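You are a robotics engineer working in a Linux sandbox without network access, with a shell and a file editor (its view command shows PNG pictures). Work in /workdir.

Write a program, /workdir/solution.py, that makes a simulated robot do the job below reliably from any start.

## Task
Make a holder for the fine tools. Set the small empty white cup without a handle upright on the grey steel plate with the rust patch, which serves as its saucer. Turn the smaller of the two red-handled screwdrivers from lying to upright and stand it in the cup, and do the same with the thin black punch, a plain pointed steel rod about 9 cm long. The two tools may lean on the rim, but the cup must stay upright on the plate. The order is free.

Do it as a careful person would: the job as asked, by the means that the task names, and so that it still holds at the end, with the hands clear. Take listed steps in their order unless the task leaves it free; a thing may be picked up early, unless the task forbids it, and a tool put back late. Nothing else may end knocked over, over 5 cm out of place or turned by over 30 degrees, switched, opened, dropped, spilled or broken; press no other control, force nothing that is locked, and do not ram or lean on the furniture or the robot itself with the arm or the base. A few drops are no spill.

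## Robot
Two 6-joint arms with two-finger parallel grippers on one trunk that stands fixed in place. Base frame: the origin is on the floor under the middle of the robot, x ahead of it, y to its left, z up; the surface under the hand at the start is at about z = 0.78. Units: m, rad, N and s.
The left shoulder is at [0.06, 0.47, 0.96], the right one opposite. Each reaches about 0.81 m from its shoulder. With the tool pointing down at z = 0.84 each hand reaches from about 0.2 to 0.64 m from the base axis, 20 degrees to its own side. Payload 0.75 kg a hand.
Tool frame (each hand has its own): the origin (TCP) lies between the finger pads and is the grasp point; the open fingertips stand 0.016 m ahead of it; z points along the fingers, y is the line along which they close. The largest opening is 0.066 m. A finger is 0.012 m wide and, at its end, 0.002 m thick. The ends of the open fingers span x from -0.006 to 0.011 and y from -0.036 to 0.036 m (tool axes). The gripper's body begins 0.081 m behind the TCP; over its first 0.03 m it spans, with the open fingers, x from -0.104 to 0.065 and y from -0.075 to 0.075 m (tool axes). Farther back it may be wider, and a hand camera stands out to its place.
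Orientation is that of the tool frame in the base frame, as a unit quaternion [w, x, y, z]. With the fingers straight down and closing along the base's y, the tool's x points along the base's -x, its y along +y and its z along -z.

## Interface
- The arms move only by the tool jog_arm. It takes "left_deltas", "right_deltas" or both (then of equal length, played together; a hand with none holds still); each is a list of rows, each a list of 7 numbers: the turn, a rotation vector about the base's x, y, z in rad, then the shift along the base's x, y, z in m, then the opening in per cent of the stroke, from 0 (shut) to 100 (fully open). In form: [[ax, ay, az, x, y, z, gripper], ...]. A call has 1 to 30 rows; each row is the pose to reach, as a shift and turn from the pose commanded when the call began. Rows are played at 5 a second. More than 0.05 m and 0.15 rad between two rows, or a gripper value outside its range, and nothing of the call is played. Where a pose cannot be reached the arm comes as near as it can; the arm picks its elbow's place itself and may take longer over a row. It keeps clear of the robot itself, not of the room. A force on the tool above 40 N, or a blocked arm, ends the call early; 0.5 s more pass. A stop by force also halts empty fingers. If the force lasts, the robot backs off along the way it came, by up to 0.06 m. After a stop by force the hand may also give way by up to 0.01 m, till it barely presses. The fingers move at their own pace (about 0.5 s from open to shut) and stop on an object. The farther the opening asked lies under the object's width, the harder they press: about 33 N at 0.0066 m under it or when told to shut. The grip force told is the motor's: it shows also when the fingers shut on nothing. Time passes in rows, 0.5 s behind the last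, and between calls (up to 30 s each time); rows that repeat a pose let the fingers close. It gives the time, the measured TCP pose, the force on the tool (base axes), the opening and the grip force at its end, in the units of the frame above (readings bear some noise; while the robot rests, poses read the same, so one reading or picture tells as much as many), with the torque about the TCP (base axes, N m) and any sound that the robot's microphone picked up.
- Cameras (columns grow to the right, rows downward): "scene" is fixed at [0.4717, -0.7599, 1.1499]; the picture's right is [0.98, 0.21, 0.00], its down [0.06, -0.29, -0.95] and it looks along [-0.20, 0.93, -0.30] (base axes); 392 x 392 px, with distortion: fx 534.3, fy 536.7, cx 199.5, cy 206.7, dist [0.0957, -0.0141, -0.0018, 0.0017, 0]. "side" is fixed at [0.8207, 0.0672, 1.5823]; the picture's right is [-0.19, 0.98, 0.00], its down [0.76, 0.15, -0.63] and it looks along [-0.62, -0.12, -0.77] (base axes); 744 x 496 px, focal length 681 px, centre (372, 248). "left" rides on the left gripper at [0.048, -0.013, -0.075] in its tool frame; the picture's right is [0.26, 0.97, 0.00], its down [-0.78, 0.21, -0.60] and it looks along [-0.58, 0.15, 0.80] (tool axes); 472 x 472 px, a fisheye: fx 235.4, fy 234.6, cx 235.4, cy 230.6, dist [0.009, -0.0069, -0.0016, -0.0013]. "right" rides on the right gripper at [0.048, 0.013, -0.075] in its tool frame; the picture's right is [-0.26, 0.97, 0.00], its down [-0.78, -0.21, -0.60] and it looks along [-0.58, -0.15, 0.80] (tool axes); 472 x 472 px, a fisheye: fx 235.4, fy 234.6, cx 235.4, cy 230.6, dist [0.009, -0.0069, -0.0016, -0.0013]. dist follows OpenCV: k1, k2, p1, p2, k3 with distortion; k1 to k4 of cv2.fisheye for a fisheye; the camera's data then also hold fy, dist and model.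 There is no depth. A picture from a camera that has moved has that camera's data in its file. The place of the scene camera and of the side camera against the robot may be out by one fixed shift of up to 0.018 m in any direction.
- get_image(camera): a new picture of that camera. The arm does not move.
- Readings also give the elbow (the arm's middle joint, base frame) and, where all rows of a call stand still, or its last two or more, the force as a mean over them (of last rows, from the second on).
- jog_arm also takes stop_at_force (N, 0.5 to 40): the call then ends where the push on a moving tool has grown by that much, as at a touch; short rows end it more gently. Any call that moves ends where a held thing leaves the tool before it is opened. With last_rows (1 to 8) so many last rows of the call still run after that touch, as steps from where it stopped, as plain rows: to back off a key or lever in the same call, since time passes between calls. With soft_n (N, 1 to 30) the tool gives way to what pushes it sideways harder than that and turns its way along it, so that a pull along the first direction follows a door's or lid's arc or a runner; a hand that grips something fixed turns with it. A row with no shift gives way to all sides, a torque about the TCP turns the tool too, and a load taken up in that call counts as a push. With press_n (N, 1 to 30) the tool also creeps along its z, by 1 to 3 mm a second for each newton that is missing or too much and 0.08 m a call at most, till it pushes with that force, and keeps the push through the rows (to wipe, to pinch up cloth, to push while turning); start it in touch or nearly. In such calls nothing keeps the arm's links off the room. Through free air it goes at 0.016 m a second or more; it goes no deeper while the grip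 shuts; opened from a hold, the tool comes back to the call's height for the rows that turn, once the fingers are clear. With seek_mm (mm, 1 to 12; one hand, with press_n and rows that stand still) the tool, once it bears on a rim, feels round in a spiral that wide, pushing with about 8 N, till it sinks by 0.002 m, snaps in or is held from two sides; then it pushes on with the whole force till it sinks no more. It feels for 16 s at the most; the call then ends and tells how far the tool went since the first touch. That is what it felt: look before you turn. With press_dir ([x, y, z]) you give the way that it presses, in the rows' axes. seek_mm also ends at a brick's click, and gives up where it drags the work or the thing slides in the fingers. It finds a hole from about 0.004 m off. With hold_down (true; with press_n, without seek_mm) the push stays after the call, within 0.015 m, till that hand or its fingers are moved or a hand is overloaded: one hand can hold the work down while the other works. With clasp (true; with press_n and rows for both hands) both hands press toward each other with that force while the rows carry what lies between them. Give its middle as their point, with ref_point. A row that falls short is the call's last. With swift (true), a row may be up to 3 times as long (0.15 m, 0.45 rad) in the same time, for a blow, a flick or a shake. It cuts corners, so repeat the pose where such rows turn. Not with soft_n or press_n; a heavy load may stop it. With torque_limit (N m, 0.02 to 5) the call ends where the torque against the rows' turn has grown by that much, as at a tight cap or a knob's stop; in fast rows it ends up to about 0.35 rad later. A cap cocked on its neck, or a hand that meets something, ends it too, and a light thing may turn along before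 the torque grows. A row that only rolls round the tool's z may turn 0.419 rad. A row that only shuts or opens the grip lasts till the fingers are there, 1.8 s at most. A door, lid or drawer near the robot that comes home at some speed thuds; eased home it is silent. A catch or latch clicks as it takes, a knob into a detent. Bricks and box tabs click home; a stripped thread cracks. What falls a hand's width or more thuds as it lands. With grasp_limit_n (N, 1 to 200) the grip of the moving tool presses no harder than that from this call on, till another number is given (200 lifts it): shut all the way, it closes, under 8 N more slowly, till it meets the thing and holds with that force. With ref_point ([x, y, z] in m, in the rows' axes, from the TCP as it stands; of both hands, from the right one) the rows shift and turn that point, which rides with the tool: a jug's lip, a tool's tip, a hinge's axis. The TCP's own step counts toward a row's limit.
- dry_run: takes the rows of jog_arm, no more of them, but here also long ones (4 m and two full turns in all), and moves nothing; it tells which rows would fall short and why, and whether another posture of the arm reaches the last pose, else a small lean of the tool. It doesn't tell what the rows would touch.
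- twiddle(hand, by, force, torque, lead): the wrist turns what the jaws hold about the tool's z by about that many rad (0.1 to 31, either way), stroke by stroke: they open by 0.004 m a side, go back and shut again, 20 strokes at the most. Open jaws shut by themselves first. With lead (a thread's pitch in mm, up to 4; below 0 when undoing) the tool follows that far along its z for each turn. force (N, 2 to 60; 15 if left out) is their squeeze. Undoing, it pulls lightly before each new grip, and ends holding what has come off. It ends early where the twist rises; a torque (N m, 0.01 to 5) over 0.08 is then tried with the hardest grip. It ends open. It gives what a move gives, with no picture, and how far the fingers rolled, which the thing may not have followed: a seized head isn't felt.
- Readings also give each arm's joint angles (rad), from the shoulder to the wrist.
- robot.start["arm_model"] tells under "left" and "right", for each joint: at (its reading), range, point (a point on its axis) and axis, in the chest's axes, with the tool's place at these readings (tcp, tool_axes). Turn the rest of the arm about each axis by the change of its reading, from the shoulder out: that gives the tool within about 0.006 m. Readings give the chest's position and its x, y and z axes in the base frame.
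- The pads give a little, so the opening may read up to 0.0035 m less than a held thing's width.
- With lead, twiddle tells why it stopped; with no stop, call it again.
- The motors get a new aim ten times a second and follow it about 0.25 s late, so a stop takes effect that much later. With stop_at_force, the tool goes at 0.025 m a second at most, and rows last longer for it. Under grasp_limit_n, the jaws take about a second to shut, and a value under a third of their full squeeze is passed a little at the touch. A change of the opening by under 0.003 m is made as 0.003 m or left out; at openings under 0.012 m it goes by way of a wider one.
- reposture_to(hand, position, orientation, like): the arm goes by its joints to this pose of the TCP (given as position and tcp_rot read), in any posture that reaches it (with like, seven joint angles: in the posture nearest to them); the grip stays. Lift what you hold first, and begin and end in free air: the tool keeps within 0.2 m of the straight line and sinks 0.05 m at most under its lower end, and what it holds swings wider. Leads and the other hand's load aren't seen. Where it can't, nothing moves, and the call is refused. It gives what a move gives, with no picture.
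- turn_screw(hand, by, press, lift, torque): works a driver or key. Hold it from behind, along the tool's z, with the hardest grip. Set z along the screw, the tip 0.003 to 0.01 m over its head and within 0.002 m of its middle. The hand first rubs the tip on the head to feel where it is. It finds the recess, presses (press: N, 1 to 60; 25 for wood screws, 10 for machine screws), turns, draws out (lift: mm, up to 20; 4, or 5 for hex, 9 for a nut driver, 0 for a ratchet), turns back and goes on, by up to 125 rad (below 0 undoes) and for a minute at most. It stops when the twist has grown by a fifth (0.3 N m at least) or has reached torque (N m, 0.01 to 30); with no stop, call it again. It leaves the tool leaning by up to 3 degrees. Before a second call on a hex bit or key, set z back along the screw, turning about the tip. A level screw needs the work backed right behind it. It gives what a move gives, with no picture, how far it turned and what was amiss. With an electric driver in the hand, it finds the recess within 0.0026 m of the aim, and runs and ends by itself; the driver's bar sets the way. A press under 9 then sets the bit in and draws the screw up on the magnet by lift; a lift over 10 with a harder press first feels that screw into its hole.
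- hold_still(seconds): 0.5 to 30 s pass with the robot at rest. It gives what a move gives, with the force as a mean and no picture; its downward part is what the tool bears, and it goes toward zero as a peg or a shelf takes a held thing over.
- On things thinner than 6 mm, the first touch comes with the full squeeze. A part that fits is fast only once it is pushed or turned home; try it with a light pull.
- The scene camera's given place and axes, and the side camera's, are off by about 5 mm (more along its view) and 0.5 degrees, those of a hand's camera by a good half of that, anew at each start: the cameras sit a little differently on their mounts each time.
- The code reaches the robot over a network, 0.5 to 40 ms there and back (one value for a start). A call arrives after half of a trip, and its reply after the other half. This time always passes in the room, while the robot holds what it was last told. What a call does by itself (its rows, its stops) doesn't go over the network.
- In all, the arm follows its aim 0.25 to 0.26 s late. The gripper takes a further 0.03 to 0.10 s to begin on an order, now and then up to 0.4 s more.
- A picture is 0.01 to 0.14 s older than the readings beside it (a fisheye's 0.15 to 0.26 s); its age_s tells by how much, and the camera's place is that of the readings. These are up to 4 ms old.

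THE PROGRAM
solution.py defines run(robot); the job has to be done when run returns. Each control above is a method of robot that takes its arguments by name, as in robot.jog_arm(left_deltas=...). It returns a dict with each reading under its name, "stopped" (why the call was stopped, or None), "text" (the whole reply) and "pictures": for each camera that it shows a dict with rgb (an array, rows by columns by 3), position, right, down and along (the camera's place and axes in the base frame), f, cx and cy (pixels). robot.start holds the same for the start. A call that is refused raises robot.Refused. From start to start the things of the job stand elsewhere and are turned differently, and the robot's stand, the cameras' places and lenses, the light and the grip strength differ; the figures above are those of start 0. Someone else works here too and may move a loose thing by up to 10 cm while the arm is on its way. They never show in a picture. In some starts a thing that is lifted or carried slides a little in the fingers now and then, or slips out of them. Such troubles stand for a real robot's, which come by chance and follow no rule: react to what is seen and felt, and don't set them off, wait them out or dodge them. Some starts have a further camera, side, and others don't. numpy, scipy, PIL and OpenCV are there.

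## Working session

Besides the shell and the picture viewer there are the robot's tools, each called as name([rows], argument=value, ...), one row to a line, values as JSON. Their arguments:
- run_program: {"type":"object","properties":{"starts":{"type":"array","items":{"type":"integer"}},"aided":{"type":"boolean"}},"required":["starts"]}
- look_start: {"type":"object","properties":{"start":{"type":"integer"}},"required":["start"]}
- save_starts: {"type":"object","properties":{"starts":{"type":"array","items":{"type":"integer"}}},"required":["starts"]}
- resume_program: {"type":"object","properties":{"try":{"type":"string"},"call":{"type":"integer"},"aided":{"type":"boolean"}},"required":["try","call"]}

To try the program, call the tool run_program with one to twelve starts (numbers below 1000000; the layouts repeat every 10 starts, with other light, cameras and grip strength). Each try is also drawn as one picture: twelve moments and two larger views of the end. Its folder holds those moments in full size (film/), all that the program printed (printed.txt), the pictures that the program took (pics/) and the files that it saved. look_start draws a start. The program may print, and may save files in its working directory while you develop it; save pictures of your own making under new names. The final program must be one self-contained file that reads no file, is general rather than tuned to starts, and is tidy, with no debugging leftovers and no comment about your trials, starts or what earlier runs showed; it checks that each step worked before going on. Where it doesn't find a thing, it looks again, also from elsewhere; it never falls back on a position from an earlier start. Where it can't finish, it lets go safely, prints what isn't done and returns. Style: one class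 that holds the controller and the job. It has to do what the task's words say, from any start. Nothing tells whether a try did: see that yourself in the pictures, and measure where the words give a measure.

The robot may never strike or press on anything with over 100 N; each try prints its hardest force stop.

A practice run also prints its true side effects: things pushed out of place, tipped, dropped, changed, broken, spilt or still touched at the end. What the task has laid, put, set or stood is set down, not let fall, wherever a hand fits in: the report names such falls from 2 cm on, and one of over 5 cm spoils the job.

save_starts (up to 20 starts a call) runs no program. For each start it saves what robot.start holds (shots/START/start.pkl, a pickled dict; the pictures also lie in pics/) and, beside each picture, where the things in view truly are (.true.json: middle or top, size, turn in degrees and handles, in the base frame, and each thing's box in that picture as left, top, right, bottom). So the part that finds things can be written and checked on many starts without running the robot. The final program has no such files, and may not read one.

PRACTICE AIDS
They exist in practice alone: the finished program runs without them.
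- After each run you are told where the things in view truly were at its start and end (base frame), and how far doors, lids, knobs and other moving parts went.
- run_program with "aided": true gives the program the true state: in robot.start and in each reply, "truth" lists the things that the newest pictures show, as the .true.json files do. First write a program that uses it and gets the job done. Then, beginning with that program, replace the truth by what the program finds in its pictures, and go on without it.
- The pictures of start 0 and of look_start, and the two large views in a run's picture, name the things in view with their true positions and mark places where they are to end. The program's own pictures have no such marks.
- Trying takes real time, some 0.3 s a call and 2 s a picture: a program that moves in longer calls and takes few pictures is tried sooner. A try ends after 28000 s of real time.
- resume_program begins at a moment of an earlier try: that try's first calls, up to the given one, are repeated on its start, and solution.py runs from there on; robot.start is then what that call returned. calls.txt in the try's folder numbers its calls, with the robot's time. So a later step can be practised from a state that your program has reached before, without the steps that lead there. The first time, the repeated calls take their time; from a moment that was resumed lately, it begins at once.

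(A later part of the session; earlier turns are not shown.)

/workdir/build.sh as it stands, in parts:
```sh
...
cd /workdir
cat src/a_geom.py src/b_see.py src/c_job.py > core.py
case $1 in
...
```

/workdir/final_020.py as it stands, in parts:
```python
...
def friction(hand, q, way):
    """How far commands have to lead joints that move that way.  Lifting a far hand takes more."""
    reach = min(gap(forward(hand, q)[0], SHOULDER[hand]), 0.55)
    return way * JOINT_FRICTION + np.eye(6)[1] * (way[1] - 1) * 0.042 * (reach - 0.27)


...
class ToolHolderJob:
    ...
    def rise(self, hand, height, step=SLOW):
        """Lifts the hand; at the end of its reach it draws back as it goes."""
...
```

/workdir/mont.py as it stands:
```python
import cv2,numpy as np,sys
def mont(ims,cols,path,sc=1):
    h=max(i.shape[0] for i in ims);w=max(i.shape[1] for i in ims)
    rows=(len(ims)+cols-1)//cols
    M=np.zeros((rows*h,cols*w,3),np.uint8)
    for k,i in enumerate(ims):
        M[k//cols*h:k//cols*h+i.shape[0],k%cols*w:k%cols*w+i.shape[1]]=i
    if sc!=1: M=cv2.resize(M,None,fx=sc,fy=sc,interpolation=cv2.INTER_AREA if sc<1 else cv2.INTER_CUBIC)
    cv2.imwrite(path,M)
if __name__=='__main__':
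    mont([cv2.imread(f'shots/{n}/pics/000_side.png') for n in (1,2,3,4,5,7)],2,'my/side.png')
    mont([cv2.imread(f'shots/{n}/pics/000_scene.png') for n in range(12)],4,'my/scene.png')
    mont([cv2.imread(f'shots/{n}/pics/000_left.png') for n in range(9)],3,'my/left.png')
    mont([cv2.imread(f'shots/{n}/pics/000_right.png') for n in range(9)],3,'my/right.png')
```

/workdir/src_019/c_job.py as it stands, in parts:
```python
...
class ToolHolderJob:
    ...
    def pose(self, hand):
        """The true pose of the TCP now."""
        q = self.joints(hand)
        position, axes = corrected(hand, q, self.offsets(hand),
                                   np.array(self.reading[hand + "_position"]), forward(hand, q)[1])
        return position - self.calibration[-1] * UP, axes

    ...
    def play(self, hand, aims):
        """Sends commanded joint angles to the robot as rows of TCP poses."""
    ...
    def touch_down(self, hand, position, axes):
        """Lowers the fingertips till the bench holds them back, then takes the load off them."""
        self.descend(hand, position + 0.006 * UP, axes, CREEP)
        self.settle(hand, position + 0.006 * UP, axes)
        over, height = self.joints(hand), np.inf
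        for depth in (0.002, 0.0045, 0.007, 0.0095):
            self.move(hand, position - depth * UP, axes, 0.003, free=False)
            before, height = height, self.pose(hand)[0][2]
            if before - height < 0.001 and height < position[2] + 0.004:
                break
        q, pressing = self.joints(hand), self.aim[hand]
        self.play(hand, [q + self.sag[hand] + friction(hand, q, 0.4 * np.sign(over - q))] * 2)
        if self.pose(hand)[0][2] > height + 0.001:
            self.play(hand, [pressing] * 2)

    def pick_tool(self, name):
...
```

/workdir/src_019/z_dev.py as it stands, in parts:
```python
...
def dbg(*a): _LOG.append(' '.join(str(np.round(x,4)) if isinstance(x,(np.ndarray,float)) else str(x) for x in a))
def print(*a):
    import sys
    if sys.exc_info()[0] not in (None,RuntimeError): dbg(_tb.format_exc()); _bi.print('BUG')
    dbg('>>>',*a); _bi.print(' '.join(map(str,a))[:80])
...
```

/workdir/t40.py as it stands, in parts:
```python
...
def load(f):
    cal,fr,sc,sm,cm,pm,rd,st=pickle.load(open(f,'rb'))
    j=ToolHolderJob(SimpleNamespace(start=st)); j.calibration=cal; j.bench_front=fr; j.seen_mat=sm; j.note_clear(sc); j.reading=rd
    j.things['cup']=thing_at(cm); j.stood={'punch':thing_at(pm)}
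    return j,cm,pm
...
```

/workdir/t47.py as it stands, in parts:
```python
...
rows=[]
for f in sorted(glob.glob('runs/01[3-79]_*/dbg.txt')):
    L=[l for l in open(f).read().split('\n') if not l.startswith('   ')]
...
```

run_program(starts=[405], aided=true)

```text
start 405: the program ran to its end; ended at 261 s after 115 calls; force stops 0; side effects: none; picture: runs/021_start405/film.png
truly, at the start (base frame, m): soap cup middle [0.445, -0.146, 0.815], turned 27.0 degrees; steel plate middle [0.465, -0.03, 0.784], turned -90.0 degrees; small screwdriver middle [0.389, 0.306, 0.786], turned -128.0 degrees; centre punch middle [0.316, 0.115, 0.783], turned 108.0 degrees; tailstock handwheel middle [0.376, 0.362, 0.883], turned to -0.0 degrees (shut 0.0, open 360.0); large screwdriver middle [0.394, 0.242, 0.792], turned -112.0 degrees; t-handle key middle [0.445, 0.184, 0.784], turned -35.0 degrees; wooden mallet middle [0.49, 0.146, 0.811], turned -90.0 degrees; black lever middle [0.455, 0.252, 0.787], turned -162.0 degrees; socket screw middle [0.439, 0.264, 0.783], turned 71.0 degrees; tailstock quill middle [0.376, 0.432, 0.885], slid to 0.0 (shut -0.008, open 0.014); feed handwheel middle [0.312, 0.38, 0.815], turned to 0.0 degrees (shut 0.0, open 360.0); motor shaft middle [0.515, 0.264, 0.8], turned to -0.0 degrees (shut 0.0, open 360.0); spare motor middle [0.542, 0.301, 0.828], turned -118.0 degrees; brass bar middle [0.595, -0.104, 0.791], turned 86.0 degrees; live centre middle [0.376, 0.456, 0.885], turned to 0.0 degrees (shut 0.0, open 360.0)
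truly, at the end (base frame, m): soap cup middle [0.468, -0.032, 0.823], turned 33.0 degrees; steel plate middle [0.465, -0.03, 0.784], turned -90.0 degrees; small screwdriver middle [0.475, -0.031, 0.831], turned -80.0 degrees; centre punch middle [0.468, -0.042, 0.833], turned -84.0 degrees; tailstock quill middle [0.376, 0.432, 0.885], slid to 0.0 (shut -0.008, open 0.014); tailstock handwheel middle [0.376, 0.362, 0.883], turned to -0.0 degrees (shut 0.0, open 360.0); live centre middle [0.376, 0.456, 0.885], turned to 0.0 degrees (shut 0.0, open 360.0); half-turned bar middle [0.376, 0.526, 0.885], turned 86.0 degrees; cross slide middle [0.322, 0.493, 0.849], slid to -0.0 (shut -0.022, open 0.009); swarf ball middle [0.356, 0.45, 0.837], turned -90.0 degrees; feed handwheel middle [0.312, 0.38, 0.815], turned to 0.0 degrees (shut 0.0, open 360.0); first chuck jaw middle [0.384, 0.58, 0.898], slid to 0.0 (shut 0.0, open 0.004); second chuck jaw middle [0.361, 0.58, 0.885], slid to 0.0 (shut 0.0, open 0.004); cross slide handwheel middle [0.234, 0.503, 0.827], turned to -0.0 degrees (shut 0.0, open 360.0); lathe carriage middle [0.316, 0.503, 0.825], slid to 0.0 (shut -0.066, open 0.018); lathe chuck middle [0.376, 0.595, 0.885], turned to 0.0 degrees (shut 0.0, open 360.0)
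truly, parts that move: tailstock handwheel turns from 0 (shut) to 360 (open) degrees: -0 at the start, -0 to -0 on the way, -0 at the end; tailstock quill slides from -8 (shut) to 14 (open) mm: 0 at the start, 0 to 0 on the way, 0 at the end; feed handwheel turns from 0 (shut) to 360 (open) degrees: 0 at the start, 0 to 0 on the way, 0 at the end; motor shaft turns from 0 (shut) to 360 (open) degrees: -0 at the start, -0 to -0 on the way, -0 at the end; live centre turns from 0 (shut) to 360 (open) degrees: 0 at the start, 0 to 0 on the way, 0 at the end; cross slide slides from -22 (shut) to 9 (open) mm: -0 at the start, -0 to -0 on the way, -0 at the end; first chuck jaw slides from 0 (shut) to 4 (open) mm: 0 at the start, 0 to 0 on the way, 0 at the end; second chuck jaw slides from 0 (shut) to 4 (open) mm: 0 at the start, 0 to 0 on the way, 0 at the end
Done: the cup is on the plate and both tools stand in it.
```

```bash
cd /workdir && cat > solution.py <<'EOF'
def run(robot):
    s=robot.start
    print(s['t'],s['left_position'],s['left_contact_force'],s['left_ft_torque'],s['left_joint angles'],s['left_opening'],s.get('stopped'))
EOF
grep -v "find_" runs/021_start405/dbg.txt | grep -B9 -m1 touch_down | cut -c1-170; for f in 057 060; do python3 -c "
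import json;d=json.load(open('runs/020_start405/pics/${f}_left.json'));print(d['position'],d['along'])"; done
```

```text
46 look ('left',) ties 74 dz 1.5 op 0.0661
46 update punch 0.0003 truth [0.284, 0.05, 0.783]
48 move left [0.268 0.089 0.813] err [-0.2 -0.8  0.6] [-0.  -0.3 -0.3] F [1.4, -1.9, 5.8] t 98.4
49 look ('left',) ties 77 dz 1.1 op 0.0207
49 update punch 0.0003 truth [0.284, 0.05, 0.783]
49 approach punch ('left', 10, 0, True) 3.9871
50 move left [0.268 0.089 0.803] err [1.5 1.  0.1] [-0.1  0.4  0.1] F [1.2, -2.2, 6.3] t 100.9
51 move left [0.268 0.089 0.795] err [-0.7  0.4  1.1] [-0.3 -0.   0. ] F [1.6, -0.7, 12.5] t 102.2
52 move left [0.268 0.089 0.792] err [-0.1 -0.   3.6] [-0.1 -0.5 -0.2] F [-7.8, 17.6, 16.5] t 103.3
53 touch_down left [0.268 0.089 0.797] err [ 0.7 -2.   0. ] [-0.4 -0.7 -0.3] F [-3.3, 5.8, -3.7] t 104.3
[0.3248, 0.1206, 0.9314] [-0.2961, 0.2906, -0.9099]
[0.3265, 0.1217, 0.8973] [-0.295, 0.306, -0.9052]
```

resume_program(try="020_start405", call=52)

```text
start 405: the program ran to its end; ended at 104 s after 0 calls; force stops 0; side effects: none; picture: runs/022_start405/film.png
truly, at the start (base frame, m): soap cup middle [0.445, -0.146, 0.815], turned 27.0 degrees; steel plate middle [0.465, -0.03, 0.784], turned -90.0 degrees; small screwdriver middle [0.389, 0.306, 0.786], turned -128.0 degrees; centre punch middle [0.316, 0.115, 0.783], turned 108.0 degrees; tailstock handwheel middle [0.376, 0.362, 0.883], turned to -0.0 degrees (shut 0.0, open 360.0); large screwdriver middle [0.394, 0.242, 0.792], turned -112.0 degrees; t-handle key middle [0.445, 0.184, 0.784], turned -35.0 degrees; wooden mallet middle [0.49, 0.146, 0.811], turned -90.0 degrees; black lever middle [0.455, 0.252, 0.787], turned -162.0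 degrees; socket screw middle [0.439, 0.264, 0.783], turned 71.0 degrees; tailstock quill middle [0.376, 0.432, 0.885], slid to 0.0 (shut -0.008, open 0.014); feed handwheel middle [0.312, 0.38, 0.815], turned to 0.0 degrees (shut 0.0, open 360.0); motor shaft middle [0.515, 0.264, 0.8], turned to -0.0 degrees (shut 0.0, open 360.0); spare motor middle [0.542, 0.301, 0.828], turned -118.0 degrees; brass bar middle [0.595, -0.104, 0.791], turned 86.0 degrees; live centre middle [0.376, 0.456, 0.885], turned to 0.0 degrees (shut 0.0, open 360.0)
truly, at the end (base frame, m): soap cup middle [0.466, -0.029, 0.823], turned 34.0 degrees; steel plate middle [0.465, -0.03, 0.784], turned -90.0 degrees; small screwdriver middle [0.389, 0.306, 0.786], turned -128.0 degrees; centre punch middle [0.316, 0.115, 0.783], turned 108.0 degrees; large screwdriver middle [0.394, 0.242, 0.792], turned -112.0 degrees; t-handle key middle [0.445, 0.184, 0.784], turned -35.0 degrees; socket screw middle [0.439, 0.264, 0.783], turned 71.0 degrees; black lever middle [0.455, 0.252, 0.787], turned -162.0 degrees; wooden mallet middle [0.49, 0.146, 0.811], turned -90.0 degrees; feed handwheel middle [0.312, 0.38, 0.815], turned to 0.0 degrees (shut 0.0, open 360.0); motor shaft middle [0.515, 0.264, 0.8], turned to -0.0 degrees (shut 0.0, open 360.0); tailstock handwheel middle [0.376, 0.362, 0.883], turned to -0.0 degrees (shut 0.0, open 360.0); sheet offcut middle [0.546, 0.105, 0.781], turned -90.0 degrees; spacer tube middle [0.576, 0.102, 0.787], turned -117.0 degrees; spare motor middle [0.542, 0.301, 0.828], turned -118.0 degrees; swarf tangle middle [0.33, 0.448, 0.829], turned -90.0 degrees
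truly, parts that move: tailstock handwheel turns from 0 (shut) to 360 (open) degrees: -0 at the start, -0 to -0 on the way, -0 at the end; tailstock quill slides from -8 (shut) to 14 (open) mm: 0 at the start, 0 to 0 on the way, 0 at the end; feed handwheel turns from 0 (shut) to 360 (open) degrees: 0 at the start, 0 to 0 on the way, 0 at the end; motor shaft turns from 0 (shut) to 360 (open) degrees: -0 at the start, -0 to -0 on the way, -0 at the end; live centre turns from 0 (shut) to 360 (open) degrees: 0 at the start, 0 to 0 on the way, 0 at the end; cross slide slides from -22 (shut) to 9 (open) mm: -0 at the start, -0 to -0 on the way, -0 at the end; first chuck jaw slides from 0 (shut) to 4 (open) mm: 0 at the start, 0 to 0 on the way, 0 at the end; second chuck jaw slides from 0 (shut) to 4 (open) mm: 0 at the start, 0 to 0 on the way, 0 at the end
104.2 [0.304, 0.1444, 0.7987] [-6.8, 12.6, 17.0] [0.33, 0.29, -0.18] [0.897, 0.372, 0.0, 2.046, 0.126, 0.508, 2.758] 0.021 None
```

resume_program(try="020_start405", call=50)

```text
start 405: the program ran to its end; ended at 102 s after 0 calls; force stops 0; side effects: none; picture: runs/023_start405/film.png
truly, at the start (base frame, m): soap cup middle [0.445, -0.146, 0.815], turned 27.0 degrees; steel plate middle [0.465, -0.03, 0.784], turned -90.0 degrees; small screwdriver middle [0.389, 0.306, 0.786], turned -128.0 degrees; centre punch middle [0.316, 0.115, 0.783], turned 108.0 degrees; tailstock handwheel middle [0.376, 0.362, 0.883], turned to -0.0 degrees (shut 0.0, open 360.0); large screwdriver middle [0.394, 0.242, 0.792], turned -112.0 degrees; t-handle key middle [0.445, 0.184, 0.784], turned -35.0 degrees; wooden mallet middle [0.49, 0.146, 0.811], turned -90.0 degrees; black lever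 middle [0.455, 0.252, 0.787], turned -162.0 degrees; socket screw middle [0.439, 0.264, 0.783], turned 71.0 degrees; tailstock quill middle [0.376, 0.432, 0.885], slid to 0.0 (shut -0.008, open 0.014); feed handwheel middle [0.312, 0.38, 0.815], turned to 0.0 degrees (shut 0.0, open 360.0); motor shaft middle [0.515, 0.264, 0.8], turned to -0.0 degrees (shut 0.0, open 360.0); spare motor middle [0.542, 0.301, 0.828], turned -118.0 degrees; brass bar middle [0.595, -0.104, 0.791], turned 86.0 degrees; live centre middle [0.376, 0.456, 0.885], turned to 0.0 degrees (shut 0.0, open 360.0)
truly, at the end (base frame, m): soap cup middle [0.466, -0.029, 0.823], turned 34.0 degrees; steel plate middle [0.465, -0.03, 0.784], turned -90.0 degrees; small screwdriver middle [0.389, 0.306, 0.786], turned -128.0 degrees; centre punch middle [0.316, 0.115, 0.783], turned 108.0 degrees; large screwdriver middle [0.394, 0.242, 0.792], turned -112.0 degrees; t-handle key middle [0.445, 0.184, 0.784], turned -35.0 degrees; socket screw middle [0.439, 0.264, 0.783], turned 71.0 degrees; black lever middle [0.455, 0.252, 0.787], turned -162.0 degrees; wooden mallet middle [0.49, 0.146, 0.811], turned -90.0 degrees; feed handwheel middle [0.312, 0.38, 0.815], turned to 0.0 degrees (shut 0.0, open 360.0); tailstock handwheel middle [0.376, 0.362, 0.883], turned to -0.0 degrees (shut 0.0, open 360.0); motor shaft middle [0.515, 0.264, 0.8], turned to -0.0 degrees (shut 0.0, open 360.0); sheet offcut middle [0.546, 0.105, 0.781], turned -90.0 degrees; spacer tube middle [0.576, 0.102, 0.787], turned -117.0 degrees; spare motor middle [0.542, 0.301, 0.828], turned -118.0 degrees; swarf tangle middle [0.33, 0.448, 0.829], turned -90.0 degrees
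truly, parts that move: tailstock handwheel turns from 0 (shut) to 360 (open) degrees: -0 at the start, -0 to -0 on the way, -0 at the end; tailstock quill slides from -8 (shut) to 14 (open) mm: 0 at the start, 0 to 0 on the way, 0 at the end; feed handwheel turns from 0 (shut) to 360 (open) degrees: 0 at the start, 0 to 0 on the way, 0 at the end; motor shaft turns from 0 (shut) to 360 (open) degrees: -0 at the start, -0 to -0 on the way, -0 at the end; live centre turns from 0 (shut) to 360 (open) degrees: 0 at the start, 0 to 0 on the way, 0 at the end; cross slide slides from -22 (shut) to 9 (open) mm: -0 at the start, -0 to -0 on the way, -0 at the end; first chuck jaw slides from 0 (shut) to 4 (open) mm: 0 at the start, 0 to 0 on the way, 0 at the end; second chuck jaw slides from 0 (shut) to 4 (open) mm: 0 at the start, 0 to 0 on the way, 0 at the end
102.1 [0.3029, 0.1474, 0.7985] [-8.3, 15.7, 20.0] [0.35, 0.55, -0.12] [0.894, 0.368, 0.0, 2.051, 0.126, 0.517, 2.751] 0.0216 None
```

```bash
cd /workdir && cp final_020.py solution.py && cat > t48.py <<'EOF'
import glob,re,numpy as np
from har import *
n=0; rise=[]
for f in sorted(glob.glob('runs/01[3-79]_*/dbg.txt')):
    L=[l for l in open(f).read().split('\n') if not l.startswith('   ')]
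    st,calls,cal=pickle.load(open(f.replace('dbg.txt','rec.pkl'),'rb'))
    for i,l in enumerate(L):
        if ' touch_down ' in l:
            H=l.split()[2]; a=int(L[i-1].split()[0]); b=int(l.split()[0]); n+=1
            z=lambda c:calls[c-1][2][H+'_position'][2]*1000; F=lambda c:np.round(calls[c-1][2][H+'_contact_force']).astype(int).tolist()
            rise.append((z(a+1)-z(a),z(b+1)-z(a),np.linalg.norm(F(b+1))))
            if b-a>1 or np.linalg.norm(F(b+1))>22: print(f[5:17],H,' | '.join('%.1f %s'%(z(c),F(c)) for c in range(a-1,b+2)),calls[b][2][H+'_opening'])
print(n); rise=np.array(rise); print(np.percentile(rise,[0,10,50,75,90,100],axis=0).round(1))
EOF
python3 t48.py | cut -c1-220 | head -40
```

```text
014_start217 right 796.7 [1, 0, 10] | 796.6 [-1, 1, 18] | 798.1 [-3, -6, -4] | 796.6 [1, 3, 18] | 796.5 [2, 3, 17] 0.0056
014_start222 right 795.9 [0, -1, 11] | 795.8 [2, 2, 16] | 796.8 [3, 5, -4] | 795.7 [2, 3, 14] | 795.7 [2, 2, 12] 0.0057
015_start301 right 793.0 [-7, -15, 7] | 793.0 [-10, -18, 10] | 794.3 [-1, -5, -4] | 792.9 [-1, 0, 9] | 792.9 [-2, -1, 10] 0.0056
015_start307 right 795.7 [1, 2, 10] | 795.6 [2, 1, 14] | 797.2 [-2, -7, -3] | 795.4 [2, 5, 12] | 795.4 [1, 1, 12] 0.0055
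017_start41/ right 791.4 [3, 3, 6] | 791.1 [-4, -10, 8] | 792.8 [3, 4, -2] | 791.4 [4, 4, 10] | 791.2 [3, 1, 9] 0.0107
017_start44/ right 797.3 [-5, -6, 7] | 797.2 [1, 7, 12] | 798.7 [-5, -10, -4] | 797.1 [-1, -1, 10] | 797.0 [-3, -2, 11] 0.0057
019_start328 right 798.4 [-16, -19, 5] | 798.5 [-18, -25, 9] | 798.6 [16, 21, -2] | 798.6 [15, 17, 0] 0.0055
019_start328 right 797.9 [-12, -24, 7] | 797.8 [2, 5, 15] | 798.0 [11, 24, -1] | 797.9 [10, 21, -1] 0.0055
104
[[-0.1 -0.2  0. ]
 [ 0.   0.1  1. ]
 [ 0.1  0.5  3. ]
 [ 0.3  0.7  6.3]
 [ 0.6  1.  11.4]
 [ 1.7  1.4 23.3]]
```

```bash
cd /workdir && python3 - <<'EOF'
p='src/c_job.py'; s=open(p).read()
old='''        self.play(hand, [q + self.sag[hand] + friction(hand, q, 0.4 * np.sign(over - q))] * 2)
        if self.pose(hand)[0][2] > height + 0.001:
            self.play(hand, [pressing] * 2)
'''
new='''        eased = q + self.sag[hand] + friction(hand, q, 0.4 * np.sign(over - q))
        for share in (0.0, 0.55, 0.8):
            self.play(hand, [eased + share * (pressing - eased)] * 2)
            if self.pose(hand)[0][2] < height + 0.001:
                return
'''
assert old in s; s=s.replace(old,new)
open(p,'w').write(s)
EOF
./build.sh dev && python3 lint.py | grep -v "kw once" | head -3; echo built
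```

```text
built
```

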